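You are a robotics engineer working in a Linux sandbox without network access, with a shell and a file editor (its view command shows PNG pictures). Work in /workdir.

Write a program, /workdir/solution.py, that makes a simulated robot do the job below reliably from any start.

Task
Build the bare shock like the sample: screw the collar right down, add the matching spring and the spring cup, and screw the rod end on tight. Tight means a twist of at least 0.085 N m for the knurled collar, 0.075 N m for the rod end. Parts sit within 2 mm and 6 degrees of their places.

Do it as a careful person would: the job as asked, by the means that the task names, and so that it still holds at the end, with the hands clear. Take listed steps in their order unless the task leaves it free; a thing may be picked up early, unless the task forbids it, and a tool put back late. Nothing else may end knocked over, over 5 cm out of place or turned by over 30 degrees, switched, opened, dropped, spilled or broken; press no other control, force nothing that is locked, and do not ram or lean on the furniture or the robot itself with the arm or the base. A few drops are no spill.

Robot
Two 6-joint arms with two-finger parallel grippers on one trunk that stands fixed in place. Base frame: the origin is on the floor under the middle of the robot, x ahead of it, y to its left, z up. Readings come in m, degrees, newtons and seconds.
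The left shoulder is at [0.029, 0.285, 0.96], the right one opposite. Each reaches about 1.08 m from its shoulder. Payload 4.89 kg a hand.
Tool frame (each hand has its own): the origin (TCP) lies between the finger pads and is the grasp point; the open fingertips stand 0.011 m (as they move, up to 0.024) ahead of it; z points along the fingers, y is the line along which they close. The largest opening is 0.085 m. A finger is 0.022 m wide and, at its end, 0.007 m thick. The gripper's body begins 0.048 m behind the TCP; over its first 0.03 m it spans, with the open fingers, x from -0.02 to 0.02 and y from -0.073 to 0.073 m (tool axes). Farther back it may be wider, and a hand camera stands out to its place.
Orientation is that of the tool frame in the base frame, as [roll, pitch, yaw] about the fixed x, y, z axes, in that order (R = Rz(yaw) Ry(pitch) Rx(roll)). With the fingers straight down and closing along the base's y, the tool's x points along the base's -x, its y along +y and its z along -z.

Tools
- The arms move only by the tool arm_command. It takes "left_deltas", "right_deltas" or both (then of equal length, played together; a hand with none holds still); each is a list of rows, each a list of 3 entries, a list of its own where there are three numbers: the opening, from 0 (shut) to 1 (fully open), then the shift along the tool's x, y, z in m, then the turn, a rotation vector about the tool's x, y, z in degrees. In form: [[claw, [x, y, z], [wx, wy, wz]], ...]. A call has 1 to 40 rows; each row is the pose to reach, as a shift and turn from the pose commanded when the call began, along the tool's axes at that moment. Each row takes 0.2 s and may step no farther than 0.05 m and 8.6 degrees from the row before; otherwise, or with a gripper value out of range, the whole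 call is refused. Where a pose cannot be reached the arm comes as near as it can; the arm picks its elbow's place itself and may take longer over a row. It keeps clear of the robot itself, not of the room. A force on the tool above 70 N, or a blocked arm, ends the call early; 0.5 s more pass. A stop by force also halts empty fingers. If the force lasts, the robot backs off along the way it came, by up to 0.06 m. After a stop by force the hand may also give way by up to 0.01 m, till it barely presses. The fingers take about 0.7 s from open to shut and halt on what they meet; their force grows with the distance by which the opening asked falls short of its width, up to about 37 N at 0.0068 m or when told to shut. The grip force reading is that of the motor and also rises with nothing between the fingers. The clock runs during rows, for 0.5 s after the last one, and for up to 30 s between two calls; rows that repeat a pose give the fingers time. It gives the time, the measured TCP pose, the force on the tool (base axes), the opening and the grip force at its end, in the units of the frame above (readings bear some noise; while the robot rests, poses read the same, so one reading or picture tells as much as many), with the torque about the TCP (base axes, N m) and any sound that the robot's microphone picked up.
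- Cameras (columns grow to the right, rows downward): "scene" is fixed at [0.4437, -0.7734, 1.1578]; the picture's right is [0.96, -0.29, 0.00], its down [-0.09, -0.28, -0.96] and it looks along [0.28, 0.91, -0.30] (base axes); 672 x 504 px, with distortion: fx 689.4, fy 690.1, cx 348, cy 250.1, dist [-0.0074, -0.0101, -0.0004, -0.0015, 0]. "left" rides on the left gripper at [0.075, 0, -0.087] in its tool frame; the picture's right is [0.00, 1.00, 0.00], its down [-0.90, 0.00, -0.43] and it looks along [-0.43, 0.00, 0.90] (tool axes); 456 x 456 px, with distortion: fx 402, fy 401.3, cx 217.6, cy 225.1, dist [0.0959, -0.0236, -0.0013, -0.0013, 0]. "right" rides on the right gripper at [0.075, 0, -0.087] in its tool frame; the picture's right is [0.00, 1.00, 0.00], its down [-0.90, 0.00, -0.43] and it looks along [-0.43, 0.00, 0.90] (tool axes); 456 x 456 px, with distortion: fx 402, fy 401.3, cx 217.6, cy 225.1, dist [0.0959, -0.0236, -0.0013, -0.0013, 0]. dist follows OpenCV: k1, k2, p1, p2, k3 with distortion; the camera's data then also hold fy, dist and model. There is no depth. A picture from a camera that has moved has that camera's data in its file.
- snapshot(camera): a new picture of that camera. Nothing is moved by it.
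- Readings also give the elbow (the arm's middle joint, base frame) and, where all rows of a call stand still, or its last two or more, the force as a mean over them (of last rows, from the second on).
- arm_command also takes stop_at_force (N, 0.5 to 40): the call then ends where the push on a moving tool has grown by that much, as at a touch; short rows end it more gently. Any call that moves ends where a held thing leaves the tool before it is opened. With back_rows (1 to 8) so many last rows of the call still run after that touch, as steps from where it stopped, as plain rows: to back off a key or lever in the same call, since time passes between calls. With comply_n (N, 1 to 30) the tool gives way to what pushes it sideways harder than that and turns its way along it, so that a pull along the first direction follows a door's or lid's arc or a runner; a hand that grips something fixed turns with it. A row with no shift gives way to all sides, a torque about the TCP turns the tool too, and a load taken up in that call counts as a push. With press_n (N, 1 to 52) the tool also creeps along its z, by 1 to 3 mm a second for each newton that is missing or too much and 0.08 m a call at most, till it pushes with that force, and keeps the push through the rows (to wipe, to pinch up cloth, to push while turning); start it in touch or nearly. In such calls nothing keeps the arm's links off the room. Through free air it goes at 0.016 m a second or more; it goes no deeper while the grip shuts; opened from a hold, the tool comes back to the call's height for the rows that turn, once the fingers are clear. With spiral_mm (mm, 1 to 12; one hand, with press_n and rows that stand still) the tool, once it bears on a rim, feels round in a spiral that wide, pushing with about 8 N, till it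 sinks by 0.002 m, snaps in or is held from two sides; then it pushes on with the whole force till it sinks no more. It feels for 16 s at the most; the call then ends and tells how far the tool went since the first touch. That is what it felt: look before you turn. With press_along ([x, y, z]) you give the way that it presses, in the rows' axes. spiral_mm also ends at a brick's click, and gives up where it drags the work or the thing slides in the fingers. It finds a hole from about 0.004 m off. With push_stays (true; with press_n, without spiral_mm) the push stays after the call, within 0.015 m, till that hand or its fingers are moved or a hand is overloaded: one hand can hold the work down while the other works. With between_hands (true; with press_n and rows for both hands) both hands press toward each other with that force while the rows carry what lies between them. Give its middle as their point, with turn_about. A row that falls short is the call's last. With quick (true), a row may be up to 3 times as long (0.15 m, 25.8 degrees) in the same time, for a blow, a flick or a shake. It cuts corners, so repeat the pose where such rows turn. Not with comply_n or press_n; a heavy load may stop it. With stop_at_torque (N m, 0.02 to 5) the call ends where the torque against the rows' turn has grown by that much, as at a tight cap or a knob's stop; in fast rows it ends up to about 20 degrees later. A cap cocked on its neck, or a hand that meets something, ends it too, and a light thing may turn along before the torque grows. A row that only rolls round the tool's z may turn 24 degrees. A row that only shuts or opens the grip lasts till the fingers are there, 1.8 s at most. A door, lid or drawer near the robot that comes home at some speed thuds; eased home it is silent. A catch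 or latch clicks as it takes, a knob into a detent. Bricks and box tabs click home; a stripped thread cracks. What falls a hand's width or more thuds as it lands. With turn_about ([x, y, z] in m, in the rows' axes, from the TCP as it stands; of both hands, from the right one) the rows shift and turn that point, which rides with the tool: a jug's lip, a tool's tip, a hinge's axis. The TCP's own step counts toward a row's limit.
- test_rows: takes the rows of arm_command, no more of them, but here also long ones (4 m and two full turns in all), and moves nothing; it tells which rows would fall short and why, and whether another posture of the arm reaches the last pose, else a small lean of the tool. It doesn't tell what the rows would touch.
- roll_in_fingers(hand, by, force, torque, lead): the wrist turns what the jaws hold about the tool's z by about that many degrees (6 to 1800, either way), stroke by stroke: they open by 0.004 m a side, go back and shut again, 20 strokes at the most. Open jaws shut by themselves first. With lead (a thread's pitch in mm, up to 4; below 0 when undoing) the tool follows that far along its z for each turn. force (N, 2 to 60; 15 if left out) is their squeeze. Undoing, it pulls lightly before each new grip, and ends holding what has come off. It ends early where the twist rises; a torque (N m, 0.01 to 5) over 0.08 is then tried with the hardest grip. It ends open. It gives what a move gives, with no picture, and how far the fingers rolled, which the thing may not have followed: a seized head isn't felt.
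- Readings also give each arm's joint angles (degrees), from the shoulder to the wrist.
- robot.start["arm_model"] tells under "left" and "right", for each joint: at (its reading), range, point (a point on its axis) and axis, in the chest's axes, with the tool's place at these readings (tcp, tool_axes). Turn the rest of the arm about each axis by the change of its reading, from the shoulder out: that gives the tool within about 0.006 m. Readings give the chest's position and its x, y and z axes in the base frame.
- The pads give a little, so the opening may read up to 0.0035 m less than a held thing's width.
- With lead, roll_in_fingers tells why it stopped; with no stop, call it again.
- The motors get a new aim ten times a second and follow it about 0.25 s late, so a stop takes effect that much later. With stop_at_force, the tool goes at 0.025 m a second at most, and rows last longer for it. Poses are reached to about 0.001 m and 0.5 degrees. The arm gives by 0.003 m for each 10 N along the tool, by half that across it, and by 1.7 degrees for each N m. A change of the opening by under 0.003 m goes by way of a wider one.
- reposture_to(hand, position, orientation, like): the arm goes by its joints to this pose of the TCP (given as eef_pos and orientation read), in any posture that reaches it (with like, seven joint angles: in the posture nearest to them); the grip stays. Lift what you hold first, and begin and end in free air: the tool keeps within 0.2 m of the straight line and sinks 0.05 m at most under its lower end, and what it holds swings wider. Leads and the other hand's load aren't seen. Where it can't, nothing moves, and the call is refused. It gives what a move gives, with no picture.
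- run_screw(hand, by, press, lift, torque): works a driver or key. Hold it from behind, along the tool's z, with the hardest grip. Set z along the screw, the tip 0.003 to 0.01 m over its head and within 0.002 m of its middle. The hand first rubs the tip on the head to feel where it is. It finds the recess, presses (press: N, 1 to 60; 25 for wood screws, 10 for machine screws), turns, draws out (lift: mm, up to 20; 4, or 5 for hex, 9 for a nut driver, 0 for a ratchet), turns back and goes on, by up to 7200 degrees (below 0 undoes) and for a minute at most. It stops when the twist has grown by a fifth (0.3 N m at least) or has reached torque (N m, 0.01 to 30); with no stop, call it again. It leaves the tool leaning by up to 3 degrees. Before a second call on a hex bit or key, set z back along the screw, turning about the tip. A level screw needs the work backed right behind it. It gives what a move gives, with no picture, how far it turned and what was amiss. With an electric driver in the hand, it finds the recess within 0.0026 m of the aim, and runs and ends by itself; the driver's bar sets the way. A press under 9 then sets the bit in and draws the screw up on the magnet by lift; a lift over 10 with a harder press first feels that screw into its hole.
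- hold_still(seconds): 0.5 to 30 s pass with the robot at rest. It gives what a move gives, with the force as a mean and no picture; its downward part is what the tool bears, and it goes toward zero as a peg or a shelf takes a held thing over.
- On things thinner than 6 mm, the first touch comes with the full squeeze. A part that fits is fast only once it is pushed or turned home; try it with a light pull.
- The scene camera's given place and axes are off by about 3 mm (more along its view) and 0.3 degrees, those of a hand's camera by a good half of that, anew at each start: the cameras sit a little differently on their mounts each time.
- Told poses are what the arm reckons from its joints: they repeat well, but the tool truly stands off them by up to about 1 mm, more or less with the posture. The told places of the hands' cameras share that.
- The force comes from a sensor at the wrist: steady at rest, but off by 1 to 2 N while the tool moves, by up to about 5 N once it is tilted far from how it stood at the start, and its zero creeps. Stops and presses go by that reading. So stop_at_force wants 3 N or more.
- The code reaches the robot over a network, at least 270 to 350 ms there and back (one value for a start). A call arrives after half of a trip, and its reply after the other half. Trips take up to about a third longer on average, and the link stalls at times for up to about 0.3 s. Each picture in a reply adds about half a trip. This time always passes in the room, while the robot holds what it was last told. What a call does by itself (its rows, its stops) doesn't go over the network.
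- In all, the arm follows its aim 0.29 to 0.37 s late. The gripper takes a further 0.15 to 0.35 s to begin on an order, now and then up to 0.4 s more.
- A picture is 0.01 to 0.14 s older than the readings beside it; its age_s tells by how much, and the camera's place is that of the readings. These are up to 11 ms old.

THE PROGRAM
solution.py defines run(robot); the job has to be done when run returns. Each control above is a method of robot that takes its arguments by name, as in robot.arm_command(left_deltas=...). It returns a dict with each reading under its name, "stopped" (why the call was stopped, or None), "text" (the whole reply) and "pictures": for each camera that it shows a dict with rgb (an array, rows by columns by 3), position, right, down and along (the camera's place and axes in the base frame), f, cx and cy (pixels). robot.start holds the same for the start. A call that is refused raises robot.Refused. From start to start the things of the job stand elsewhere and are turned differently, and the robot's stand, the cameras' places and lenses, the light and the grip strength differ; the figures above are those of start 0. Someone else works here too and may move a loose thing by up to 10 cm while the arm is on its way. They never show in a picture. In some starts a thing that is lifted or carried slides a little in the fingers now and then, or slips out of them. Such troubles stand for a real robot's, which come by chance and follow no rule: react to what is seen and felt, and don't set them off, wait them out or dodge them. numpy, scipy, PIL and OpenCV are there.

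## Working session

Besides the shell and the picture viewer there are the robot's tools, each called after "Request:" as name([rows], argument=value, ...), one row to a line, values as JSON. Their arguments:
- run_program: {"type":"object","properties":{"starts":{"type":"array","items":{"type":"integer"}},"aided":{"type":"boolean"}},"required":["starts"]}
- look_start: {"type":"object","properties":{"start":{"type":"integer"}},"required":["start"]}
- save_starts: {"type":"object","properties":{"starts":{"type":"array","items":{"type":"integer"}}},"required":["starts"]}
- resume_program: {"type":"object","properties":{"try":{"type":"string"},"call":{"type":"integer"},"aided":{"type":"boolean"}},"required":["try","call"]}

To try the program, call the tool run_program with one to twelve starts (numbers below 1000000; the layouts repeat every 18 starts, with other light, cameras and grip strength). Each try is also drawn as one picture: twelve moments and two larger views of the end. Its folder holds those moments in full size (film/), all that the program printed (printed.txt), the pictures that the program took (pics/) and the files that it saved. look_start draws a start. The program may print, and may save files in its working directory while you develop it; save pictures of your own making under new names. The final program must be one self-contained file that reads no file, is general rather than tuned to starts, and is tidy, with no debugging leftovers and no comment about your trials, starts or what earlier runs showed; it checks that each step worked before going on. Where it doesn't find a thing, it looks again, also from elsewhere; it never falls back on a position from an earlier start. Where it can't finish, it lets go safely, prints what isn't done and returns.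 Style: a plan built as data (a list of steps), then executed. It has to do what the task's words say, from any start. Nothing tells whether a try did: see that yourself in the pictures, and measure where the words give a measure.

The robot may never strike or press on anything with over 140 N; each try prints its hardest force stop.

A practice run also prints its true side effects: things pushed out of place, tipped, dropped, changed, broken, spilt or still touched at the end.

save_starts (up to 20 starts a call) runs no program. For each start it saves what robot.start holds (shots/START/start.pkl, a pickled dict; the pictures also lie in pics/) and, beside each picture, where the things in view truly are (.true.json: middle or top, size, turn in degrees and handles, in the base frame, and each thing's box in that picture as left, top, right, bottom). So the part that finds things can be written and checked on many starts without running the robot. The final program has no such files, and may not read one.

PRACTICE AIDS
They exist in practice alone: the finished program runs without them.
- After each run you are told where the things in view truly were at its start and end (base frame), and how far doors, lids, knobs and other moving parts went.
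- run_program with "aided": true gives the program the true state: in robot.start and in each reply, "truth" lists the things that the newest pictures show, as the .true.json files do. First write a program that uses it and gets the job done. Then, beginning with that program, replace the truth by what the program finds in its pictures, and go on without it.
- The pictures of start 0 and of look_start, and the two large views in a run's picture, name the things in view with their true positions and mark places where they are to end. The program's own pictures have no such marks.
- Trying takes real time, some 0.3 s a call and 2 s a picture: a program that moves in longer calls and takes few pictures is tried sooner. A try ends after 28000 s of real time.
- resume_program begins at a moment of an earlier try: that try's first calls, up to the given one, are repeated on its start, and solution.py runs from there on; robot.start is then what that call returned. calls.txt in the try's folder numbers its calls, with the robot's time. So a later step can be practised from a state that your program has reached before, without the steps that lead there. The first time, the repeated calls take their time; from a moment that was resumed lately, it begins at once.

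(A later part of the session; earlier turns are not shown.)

```bash
cd /workdir; ls runs | tail -4
sed -n '1,45p' runs/010_start40/trace.txt | cut -c1-210; echo ...; sed -n '100,125p' runs/010_start40/trace.txt | cut -c1-210
```

```text
009_start33
010_start40
010_start42
010_start43
1 t2 l move<calibrate_cameras tips 0.5495 0.2940 1.0002 hd 0.0 ln -0.0 w 0.0852 F [0.3, -0.7, 0.2] tw 0.010  
2 PIC#0 calibrate_cameras blue coi=[0.783, 0.086, 0.756]/-70.0/0 spring c=[0.765, 0.01, 0.745]/-160.0/0 knurled =[0.91, -0.046, 0.744]/-60.0/0 rod end=[0.81, -0.034, 0.752]/144.0/0
3 t4 r move<calibrate_cameras tips 0.5497 -0.2942 0.9997 hd -0.1 ln 0.1 w 0.0852 F [0.2, -0.1, -0.2] tw -0.000  
4 PIC#1 calibrate_cameras blue coi=[0.783, 0.086, 0.756]/-70.0/0 spring c=[0.765, 0.01, 0.745]/-160.0/0 knurled =[0.91, -0.046, 0.744]/-60.0/0 rod end=[0.81, -0.034, 0.752]/144.0/0
5 t9 l move<travel<search tips 0.7701 0.1198 0.9596 hd -0.0 ln -0.1 w 0.0852 F [-0.2, -0.1, -0.6] tw 0.000  
6 PIC#2 look<search<survey blue coi=[0.783, 0.086, 0.756]/-70.0/0 spring c=[0.765, 0.01, 0.745]/-160.0/0 knurled =[0.91, -0.046, 0.744]/-60.0/0 rod end=[0.81, -0.034, 0.752]/144.0/0 shock st=[0.876, 0.07, 0.785
7 t14 l move<park<travel tips 0.5499 0.2936 0.9996 hd -0.3 ln 0.1 w 0.0852 F [0.1, 0.1, 0.2] tw -0.000  
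8 t18 r move<travel<search tips 0.7701 -0.0697 0.9592 hd 0.1 ln -0.1 w 0.0852 F [0.4, 0.6, 0.0] tw -0.000  
9 PIC#3 look<search<survey blue coi=[0.783, 0.086, 0.756]/-70.0/0 spring c=[0.765, 0.01, 0.745]/-160.0/0 knurled =[0.91, -0.046, 0.744]/-60.0/0 rod end=[0.81, -0.034, 0.752]/144.0/0 shock st=[0.876, 0.07, 0.785
10 t22 r move<travel<look_at_stand tips 0.8760 0.0712 0.8655 hd 30.8 ln 12.1 w 0.0600 F [-0.3, 0.1, -1.0] tw -0.007  
11 PIC#4 look<look_at_stand<look_at_part blue coi=[0.783, 0.086, 0.756]/-70.0/0 spring c=[0.765, 0.01, 0.745]/-160.0/0 knurled =[0.91, -0.046, 0.744]/-60.0/0 rod end=[0.81, -0.034, 0.752]/144.0/0 shock st=[0.87
12 t26 r move<travel<look_at_part tips 0.9115 -0.0468 0.7957 hd 53.7 ln 12.2 w 0.0360 F [-0.2, 0.5, -0.7] tw 0.010  
13 PIC#5 look<look_at_part<take blue coi=[0.783, 0.086, 0.756]/-70.0/0 spring c=[0.765, 0.01, 0.745]/-160.0/0 knurled =[0.91, -0.046, 0.744]/-60.0/0 rod end=[0.81, -0.034, 0.752]/144.0/0 shock st=[0.876, 0.07, 
14 t28 r move<take<put_on tips 0.9112 -0.0457 0.7855 hd 53.7 ln 12.2 w 0.0360 F [0.0, -0.5, -0.4] tw -0.004  
15 t31 r feel<take<put_on tips 0.9099 -0.0459 0.7603 hd 53.7 ln 11.7 w 0.0360 F [-1.9, 3.0, -0.9] tw 0.023 {'stop_at_force': 6} stopped in row 8 (right hand): the force on the tool changed by as much as was ask
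## put the collar on: the fingers met something above the collar
16 t32 r grip<let_go tips 0.9093 -0.0456 0.7606 hd 53.9 ln 11.8 w 0.0396 F [-2.3, 6.1, -2.2] tw 0.120  
17 t35 r move<rise<let_go tips 0.9112 -0.0477 0.8670 hd 53.7 ln 12.1 w 0.0399 F [0.0, 0.1, -1.4] tw -0.002  
18 t40 r move<travel<look_at_part tips 0.9101 -0.0466 0.7954 hd -36.3 ln 12.1 w 0.0360 F [0.1, 0.4, -0.8] tw 0.002  
19 PIC#6 look<look_at_part<take blue coi=[0.783, 0.086, 0.756]/-70.0/0 spring c=[0.765, 0.01, 0.745]/-160.0/0 knurled =[0.91, -0.046, 0.744]/-60.0/0 rod end=[0.81, -0.034, 0.752]/144.0/0 shock st=[0.876, 0.07, 
20 t42 r move<take<put_on tips 0.9103 -0.0465 0.7855 hd -36.3 ln 12.1 w 0.0360 F [0.2, 0.5, -0.9] tw 0.007  
21 t44 r feel<take<put_on tips 0.9102 -0.0466 0.7423 hd -36.3 ln 12.1 w 0.0360 F [0.3, 0.1, -0.2] tw 0.009 {'stop_at_force': 6} 
22 t47 r grip<take<put_on tips 0.9102 -0.0465 0.7423 hd -36.3 ln 11.6 w 0.0248 F [-0.4, 0.2, -0.7] tw 0.008  
23 PIC#7 look<take<put_on blue coi=[0.783, 0.086, 0.756]/-70.0/0 spring c=[0.765, 0.01, 0.745]/-160.0/0 knurled =[0.91, -0.046, 0.744]/-60.0/0 rod end=[0.81, -0.034, 0.752]/144.0/0 shock st=[0.876, 0.07, 0.785]
24 t49 r move<take<put_on tips 0.9102 -0.0464 0.7951 hd -36.3 ln 11.6 w 0.0248 F [0.2, -0.5, -2.1] tw 0.001  
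25 PIC#8 look<take<put_on blue coi=[0.783, 0.086, 0.756]/-70.0/0 spring c=[0.765, 0.01, 0.745]/-160.0/0 knurled =[0.91, -0.046, 0.797]/-60.0/0 rod end=[0.81, -0.034, 0.752]/144.0/0 shock st=[0.876, 0.07, 0.785]
26 t52 r move<rise<travel tips 0.9101 -0.0463 0.8656 hd -36.3 ln 12.1 w 0.0248 F [0.5, -0.5, -1.1] tw -0.000  
27 t55 r move<travel<look_at_stand tips 0.8759 0.0694 0.8655 hd 31.1 ln 11.9 w 0.0248 F [-0.2, -0.6, -1.8] tw -0.014  
28 PIC#9 look<look_at_stand<put_on blue coi=[0.783, 0.086, 0.756]/-70.0/0 spring c=[0.765, 0.01, 0.745]/-160.0/0 knurled =[0.876, 0.07, 0.867]/8.0/0 rod end=[0.81, -0.034, 0.752]/144.0/0 shock st=[0.876, 0.07, 
29 t58 r move<put_on tips 0.8763 0.0693 0.8170 hd 31.0 ln 11.9 w 0.0248 F [-0.4, 0.3, -0.3] tw -0.002  
30 PIC#10 look<put_on blue coi=[0.783, 0.086, 0.756]/-70.0/0 spring c=[0.765, 0.01, 0.745]/-160.0/0 knurled =[0.876, 0.07, 0.819]/8.0/0 rod end=[0.81, -0.034, 0.752]/144.0/0 shock st=[0.876, 0.07, 0.785]/-90.0/
31 t63 r feel<put_on tips 0.8760 0.0693 0.7831 hd 31.0 ln 11.9 w 0.0248 F [0.0, 0.1, -0.2] tw 0.007 {'stop_at_force': 8} stopped in row 21 (right hand): the force on the tool changed by as much as was asked; th
32 t65 r grip<put_on tips 0.8760 0.0693 0.7831 hd 31.0 ln 11.9 w 0.0340 F [0.4, -0.1, -0.4] tw 0.006  
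33 t67 r move<rise<travel tips 0.8763 0.0694 0.8655 hd 31.0 ln 11.9 w 0.0340 F [0.1, -0.2, -1.3] tw -0.003  
34 t69 r move<travel<look_at_stand tips 0.8763 0.0694 0.8654 hd 31.0 ln 11.9 w 0.0399 F [-0.1, -0.2, -1.1] tw -0.001  
35 PIC#11 look<look_at_stand<put_on blue coi=[0.783, 0.086, 0.756]/-70.0/0 spring c=[0.765, 0.01, 0.745]/-160.0/0 knurled =[0.876, 0.07, 0.785]/8.0/0 rod end=[0.81, -0.034, 0.752]/144.0/0 shock st=[0.876, 0.07,
36 t75 r move<park<travel tips 0.5503 -0.2936 0.9996 hd 0.1 ln -0.0 w 0.0399 F [-0.1, 0.8, -1.1] tw 0.010  
37 t80 l move<travel<look_at_stand tips 0.8766 0.0686 0.8653 hd -23.6 ln -0.1 w 0.0352 F [0.4, 0.0, -0.1] tw 0.010  
38 PIC#12 look<look_at_stand<screw blue coi=[0.783, 0.086, 0.756]/-70.0/0 spring c=[0.765, 0.01, 0.745]/-160.0/0 knurled =[0.876, 0.07, 0.785]/8.0/0 rod end=[0.81, -0.034, 0.752]/144.0/0 shock st=[0.876, 0.07, 
39 t82 l move<screw tips 0.8761 0.0709 0.8004 hd -23.1 ln -0.1 w 0.0352 F [0.5, 0.3, 0.1] tw 0.010  
40 t84 l feel<screw tips 0.8767 0.0698 0.7788 hd -23.1 ln -0.1 w 0.0352 F [0.4, -0.2, 0.4] tw 0.020 {'stop_at_force': 6} 
41 t87 l move<screw tips 0.8765 0.0698 0.7789 hd 121.0 ln -0.0 w 0.0352 F [0.4, -0.2, 0.4] tw 0.020  
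42 t89 l grip<screw tips 0.8763 0.0705 0.7788 hd 120.9 ln -0.1 w 0.0248 F [-0.2, -0.3, 0.0] tw 0.030  
43 t92 l screw tips 0.8761 0.0703 0.7782 hd -123.1 ln -0.1 w 0.0248 F [-0.2, -0.1, 0.1] tw 0.030 {'stop_at_torque': 0.06} 
44 t94 l grip<screw tips 0.8761 0.0703 0.7782 hd -123.1 ln -0.1 w 0.0348 F [0.6, 0.0, 0.3] tw 0.020  
...
99 t189 l screw tips 0.8764 0.0708 0.7769 hd -22.9 ln -0.0 w 0.0248 F [0.2, 0.5, -0.3] tw -0.080 {'stop_at_torque': 0.06} stopped in row 2 (left hand): the torque grew by the amount asked; the commanded pose is
100 t190 l screw tips 0.8765 0.0707 0.7769 hd -23.1 ln -0.0 w 0.0248 F [0.7, 0.7, -0.2] tw -0.100 {'stop_at_torque': 0.06} stopped in row 2 (left hand): the torque grew by the amount asked; the commanded pose i
101 t191 l screw tips 0.8764 0.0708 0.7769 hd -24.3 ln 0.0 w 0.0248 F [-1.0, -0.7, -0.4] tw -0.100 {'stop_at_torque': 0.06} stopped in row 2 (left hand): the torque grew by the amount asked; the commanded pose 
102 t192 l screw tips 0.8768 0.0707 0.7769 hd -27.6 ln 0.2 w 0.0248 F [0.8, 0.3, -0.5] tw -0.080 {'stop_at_torque': 0.06} stopped in row 2 (left hand): the torque grew by the amount asked; the commanded pose is
103 t194 l screw tips 0.8763 0.0707 0.7769 hd -28.3 ln 0.2 w 0.0248 F [-1.5, 0.8, 0.1] tw -0.090 {'stop_at_torque': 0.06} stopped in row 2 (left hand): the torque grew by the amount asked; the commanded pose is
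104 t195 l screw tips 0.8762 0.0709 0.7769 hd -28.9 ln 0.1 w 0.0248 F [-1.1, 1.0, -0.3] tw -0.080 {'stop_at_torque': 0.06} stopped in row 2 (left hand): the torque grew by the amount asked; the commanded pose i
105 t196 l screw tips 0.8762 0.0708 0.7769 hd -29.6 ln 0.1 w 0.0248 F [-0.8, -0.3, -0.6] tw -0.100 {'stop_at_torque': 0.06} stopped in row 2 (left hand): the torque grew by the amount asked; the commanded pose 
106 t197 l screw tips 0.8762 0.0708 0.7769 hd -30.4 ln 0.1 w 0.0248 F [0.1, 1.0, -0.2] tw -0.100 {'stop_at_torque': 0.06} stopped in row 2 (left hand): the torque grew by the amount asked; the commanded pose is
107 t198 l screw tips 0.8762 0.0709 0.7769 hd -33.5 ln 0.1 w 0.0248 F [0.0, -0.1, 0.1] tw -0.090 {'stop_at_torque': 0.06} stopped in row 2 (left hand): the torque grew by the amount asked; the commanded pose is
108 t199 l screw tips 0.8763 0.0706 0.7769 hd -34.2 ln 0.1 w 0.0248 F [0.6, 0.4, -0.3] tw -0.100 {'stop_at_torque': 0.06} stopped in row 2 (left hand): the torque grew by the amount asked; the commanded pose is
109 t200 l screw tips 0.8761 0.0705 0.7768 hd -34.7 ln 0.1 w 0.0248 F [-0.3, -0.1, -0.1] tw -0.100 {'stop_at_torque': 0.06} stopped in row 2 (left hand): the torque grew by the amount asked; the commanded pose 
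110 t201 l screw tips 0.8760 0.0704 0.7768 hd -35.8 ln 0.1 w 0.0248 F [-0.1, 0.4, -0.3] tw -0.110 {'stop_at_torque': 0.06} stopped in row 2 (left hand): the torque grew by the amount asked; the commanded pose i
111 t202 l screw tips 0.8762 0.0705 0.7767 hd -39.7 ln 0.1 w 0.0248 F [-0.2, 0.7, -1.3] tw -0.060 {'stop_at_torque': 0.06} stopped in row 2 (left hand): the torque grew by the amount asked; the commanded pose i
112 t204 l screw tips 0.8761 0.0707 0.7767 hd -40.8 ln 0.1 w 0.0248 F [-0.1, 0.9, -0.5] tw -0.090 {'stop_at_torque': 0.06} stopped in row 2 (left hand): the torque grew by the amount asked; the commanded pose i
113 t205 l screw tips 0.8764 0.0703 0.7766 hd -44.1 ln 0.1 w 0.0248 F [0.7, -0.4, 0.1] tw -0.080 {'stop_at_torque': 0.06} stopped in row 2 (left hand): the torque grew by the amount asked; the commanded pose is
114 t206 l screw tips 0.8764 0.0708 0.7766 hd -44.5 ln -0.0 w 0.0248 F [-0.8, 1.9, -0.2] tw -0.080 {'stop_at_torque': 0.06} stopped in row 2 (left hand): the torque grew by the amount asked; the commanded pose 
115 t207 l screw tips 0.8769 0.0698 0.7768 hd -47.5 ln -0.0 w 0.0248 F [2.1, -0.9, -0.6] tw -0.060 {'stop_at_torque': 0.06} stopped in row 2 (left hand): the torque grew by the amount asked; the commanded pose 
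116 t208 l screw tips 0.8766 0.0710 0.7767 hd -49.0 ln 0.0 w 0.0248 F [-1.8, 2.4, -0.9] tw -0.070 {'stop_at_torque': 0.06} stopped in row 2 (left hand): the torque grew by the amount asked; the commanded pose i
117 t209 l screw tips 0.8762 0.0701 0.7766 hd -52.6 ln -0.1 w 0.0248 F [-0.1, -1.5, -0.5] tw -0.090 {'stop_at_torque': 0.06} stopped in row 2 (left hand): the torque grew by the amount asked; the commanded pose
118 t211 l screw tips 0.8767 0.0720 0.7767 hd -54.8 ln -0.1 w 0.0248 F [0.8, 1.9, 0.1] tw -0.060 {'stop_at_torque': 0.06} stopped in row 2 (left hand): the torque grew by the amount asked; the commanded pose is
## screw the collar right down: row 1 steps farther than a row can; nothing moved
119 t213 l grip<let_go tips 0.8762 0.0706 0.7766 hd -53.5 ln -0.1 w 0.0340 F [-0.1, 0.0, 0.0] tw 0.000  
120 t215 l move<rise<let_go tips 0.8763 0.0704 0.8656 hd -53.5 ln -0.1 w 0.0340 F [0.1, 0.4, -0.6] tw -0.010  
121 t219 l move<screw tips 0.8766 0.0702 0.8009 hd -54.8 ln -0.2 w 0.0348 F [-0.1, -0.1, 0.0] tw 0.030  
122 t221 l feel<screw tips 0.8765 0.0703 0.7790 hd -54.8 ln 0.3 w 0.0348 F [-0.2, 0.0, -0.2] tw 0.030 {'stop_at_force': 6} 
123 t224 l move<screw tips 0.8762 0.0703 0.7791 hd 125.2 ln -0.0 w 0.0348 F [0.1, 0.0, -0.4] tw 0.010  
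```

View /workdir/runs/010_start42/film.png

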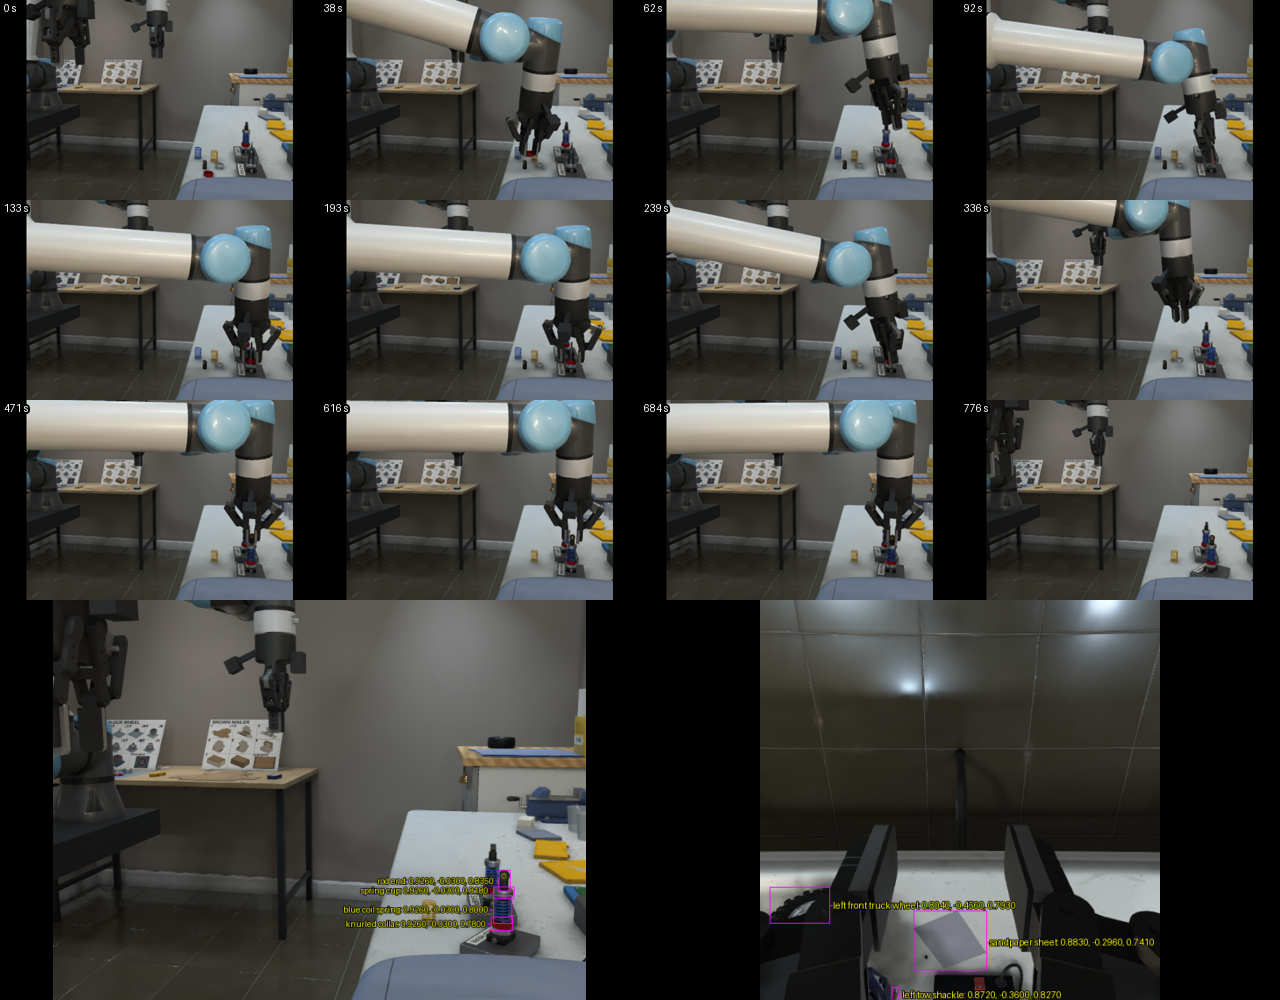

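```bash
cd /workdir && ls dev runs && wc -l dev/p_*.py && cat dev/mk.sh && cat dev/p_head.py dev/p_hand.py
```

```text
dev:
cam.py
d1.py
dimf.py
dims.py
dump.py
e1.py
e2.py
e3.py
e4.py
e5.py
e6.py
e7.py
kin.py
lib0.py
mk.sh
mont.py
mounts.pkl
p_bench.py
p_debug.py
p_find.py
p_fit.py
p_hand.py
p_head.py
p_shapes.py
p_task.py
p_view.py
vt.py

runs:
002_start17
003_start0
004_start0
005_start6
006_start0
007_start0
008_start0
009_start20
009_start21
009_start23
009_start24
009_start27
009_start29
009_start31
009_start33
010_start40
010_start42
010_start43
  109 dev/p_bench.py
   42 dev/p_debug.py
  130 dev/p_find.py
  176 dev/p_fit.py
  163 dev/p_hand.py
   41 dev/p_head.py
   29 dev/p_shapes.py
  363 dev/p_task.py
   84 dev/p_view.py
 1137 total
#!/bin/bash
# mk.sh [debug] [extra...] : build /workdir/solution.py from the pieces
cd /workdir/dev; cat p_head.py p_hand.py p_view.py p_fit.py p_shapes.py p_find.py p_bench.py p_task.py > ../solution.py
for x in "$@"; do cat p_$x.py >> ../solution.py; done
python3 -m py_compile ../solution.py && wc -l ../solution.py; rm -rf ../__pycache__
"""Build the bare shock like the sample: collar, matching spring, spring cup, rod end."""
from collections import namedtuple
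from contextlib import suppress
from dataclasses import dataclass
from itertools import takewhile

import cv2
import numpy as np
from scipy import ndimage
from scipy.optimize import least_squares
from scipy.spatial.transform import Rotation

UP = np.array([0.0, 0.0, 1.0])


class Trouble(Exception):
    """A step did not work out."""


def unit(vector):
    vector = np.asarray(vector, float)
    return vector / np.linalg.norm(vector, axis=-1, keepdims=True)


def turned(axis, degrees):
    return Rotation.from_rotvec(unit(axis) * np.radians(degrees)).as_matrix()


def level(degrees):
    """The horizontal unit vector with this bearing."""
    return np.array([np.cos(np.radians(degrees)), np.sin(np.radians(degrees)), 0.0])


def wrap(degrees, period=360.0):
    return (degrees + period / 2) % period - period / 2


def at_height(point, z):
    return np.array([point[0], point[1], z])


# ---------------------------------------------------------------- the hands

FULL_OPENING = 0.085
TIP = 0.024             # the nearly shut fingertips stand this far ahead of the TCP
PAD = 0.011             # half the width of a finger
LEANS = range(0, 31, 2)
WRIST_RANGE = 160.0     # the roll that is used to either side of the wrist's middle


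class Pose(namedtuple("Pose", "tips heading lean")):
    """The point between the fingertips, the bearing that the camera faces, and the fingers' lean that way."""

    @property
    def axes(self):
        return turned(UP, self.heading) @ turned([0, 1, 0], -self.lean) @ np.diag([-1.0, 1.0, -1.0])

    @property
    def tcp(self):
        return self.tips - TIP * self.axes[:, 2]

    def shifted(self, by):
        return self._replace(tips=self.tips + by)

    def at(self, z):
        return self._replace(tips=at_height(self.tips, z))


def between(start, end, step=0.03, turn=8.0):
    """Poses in even steps from one pose to another, the last included."""
    swing, tilt = end.heading - start.heading, end.lean - start.lean
    count = max(1, int(np.ceil(max(np.linalg.norm(end.tips - start.tips) / step, np.hypot(swing, tilt) / turn))))
    return [Pose(start.tips + (end.tips - start.tips) * s, start.heading + swing * s, start.lean + tilt * s)
            for s in np.arange(1, count + 1) / count]


class Hand:
    """One arm with its gripper and camera, moved by absolute poses."""

    def __init__(self, robot, side):
        self.robot, self.side, self.reading = robot, side, robot.start
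        model = robot.start["arm_model"][side]
        points, across = np.array(model["point"]), np.array(model["axis"][1])
        self.base = points[0] + robot.start["chest position"]
        self.offset = (points[5] - points[0]) @ across
        self.span = sum(np.linalg.norm(np.cross(points[b] - points[a], across)) for a, b in ((1, 3), (3, 4)))
        tool = np.array(model["tool_axes"][2])
        self.tool_length = (model["tcp"] - points[5]) @ tool
        self.wrist_link = np.linalg.norm(np.cross(points[6] - points[5], tool))
        self.opening = min(self.width, FULL_OPENING)
        picture = robot.start["pictures"][side]
        left, _, right = np.linalg.svd([picture["right"], picture["down"], picture["along"]])
        self.mount = ((picture["position"] - self.read("eef_pos")) @ self.axes, left @ right @ self.axes)
        self.pose = Pose(np.zeros(3), 0.0, 0.0)
        self.take_measured()
        self.rest = Pose(self.base * [0, 0.7, 1] + [0.55, 0, 0.04], 0.0, 0.0)

    def read(self, name):
        return np.array(self.reading[f"{self.side}_{name}"], float)

    @property
    def width(self):
        return float(self.read("grip_width"))

    @property
    def axes(self):
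        return Rotation.from_euler("xyz", self.read("orientation"), degrees=True).as_matrix()

    @property
    def tips(self):
        return self.read("eef_pos") + TIP * self.axes[:, 2]

    @property
    def twist(self):
        """The torque that resists a clockwise turn; taken about the tool's z, it is free of the force's drift."""
        return -float(self.read("ft_torque") @ self.axes[:, 2] / -self.axes[2, 2])

    def azimuth(self, pose):
        """The bearing of the plane in which the arm bends."""
        wrist = pose.tcp - self.tool_length * pose.axes[:, 2] - self.base
        return np.degrees(np.arctan2(wrist[1], wrist[0]) - np.arcsin(self.offset / np.hypot(*wrist[:2])))

    def slack(self, pose):
        """How far the arm is from being stretched out in this pose."""
        tool, azimuth = pose.axes[:, 2], self.azimuth(pose)
        if abs(pose.heading - azimuth) > WRIST_RANGE + 5:
            return -1.0
        forearm_end = (pose.tcp - self.tool_length * tool
                       - self.wrist_link * unit(np.cross(tool, level(azimuth + 90))))
        return self.span - np.sqrt(np.sum((forearm_end - self.base) ** 2) - self.offset ** 2)

    def outward(self, point):
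        """The heading that points straight away from the arm's base."""
        return float(np.degrees(np.arctan2(point[1] - self.base[1], point[0] - self.base[0])))

    def take_measured(self):
        axes = self.axes
        heading = self.pose.heading + wrap(np.degrees(np.arctan2(-axes[0, 1], axes[1, 1])) - self.pose.heading)
        self.pose = Pose(self.tips, heading, float(np.degrees(np.arctan2(-axes[2, 0], -axes[2, 2]))))
        self.aim = (self.read("eef_pos"), axes)

    def play(self, rows, free=False, **options):
        """Run rows of (opening, pose); returns why they were stopped, if they were."""
        for first in range(0, len(rows), 40):
            place, axes = self.aim
            batch = rows[first:first + 40]
            deltas = [[float(np.clip(opening / FULL_OPENING, 0, 1)), (axes.T @ (pose.tcp - place)).tolist(),
                       np.degrees(Rotation.from_matrix(axes.T @ pose.axes).as_rotvec()).tolist()]
                      for opening, pose in batch]
            self.reading = self.robot.arm_command(**{f"{self.side}_deltas": deltas}, **options)
            self.opening, self.pose = batch[-1]
            self.aim = (self.pose.tcp, self.pose.axes)
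            if self.reading["stopped"] or "press_n" in options:
                self.take_measured()
                return self.reading["stopped"]
        if free:
            self.correct_aim()
        return None

    def correct_aim(self):
        """In free air the measured pose tells what is being commanded, which a stop leaves uncertain."""
        place, axes = self.aim
        shift = self.read("eef_pos") - place
        turn = Rotation.from_matrix(self.axes @ axes.T).as_rotvec()
        if np.linalg.norm(shift) < 0.008:
            gain = 1.0 if np.linalg.norm(shift) > 0.0012 or np.linalg.norm(turn) > 0.01 else 0.5
            self.aim = (place + gain * shift, Rotation.from_rotvec(gain * turn).as_matrix() @ axes)

    def path(self, poses, step=0.03):
        path, last = [], self.pose
        for pose in poses:
            rolls_only = np.hypot(*(pose.tips - last.tips)[:2]) < 1e-4 and max(abs(pose.lean), abs(last.lean)) < 1e-6
            path += between(last, pose, step, 22.0 if rolls_only else 7.5)
            last = pose
        return path

    def move(self, *poses, opening=None, step=0.03, free=True):
        """Go through the poses, where nothing should be in the way."""
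        opening = self.opening if opening is None else opening
        stopped = self.play([(opening, pose) for pose in self.path(poses, step) + [poses[-1]]], free)
        if stopped:
            raise Trouble(f"the {self.side} hand was stopped: {stopped}")

    def feel(self, pose, force, step=0.005):
        """Go toward a pose until something pushes back; returns whether something did."""
        return bool(self.play([(self.opening, row) for row in self.path([pose], step) + [pose]], stop_at_force=force))

    def grip(self, opening):
        self.play([(opening, self.pose)])

    def reaches(self, pose):
        return self.slack(pose) > 0.008

    def least_lean(self, tips, heading=None):
        """The pose at this point that is the most upright within reach, if there is one."""
        heading = self.outward(tips) if heading is None else heading
        return next((pose for pose in (Pose(tips, heading, lean) for lean in LEANS) if self.reaches(pose)), None)

    def snapshot(self):
        return self.robot.snapshot(camera=self.side)["pictures"][self.side]

    def look(self, picture=None):
        return View(picture or self.snapshot(), self.mount, self.read("eef_pos"), self.axes, self.width)
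```

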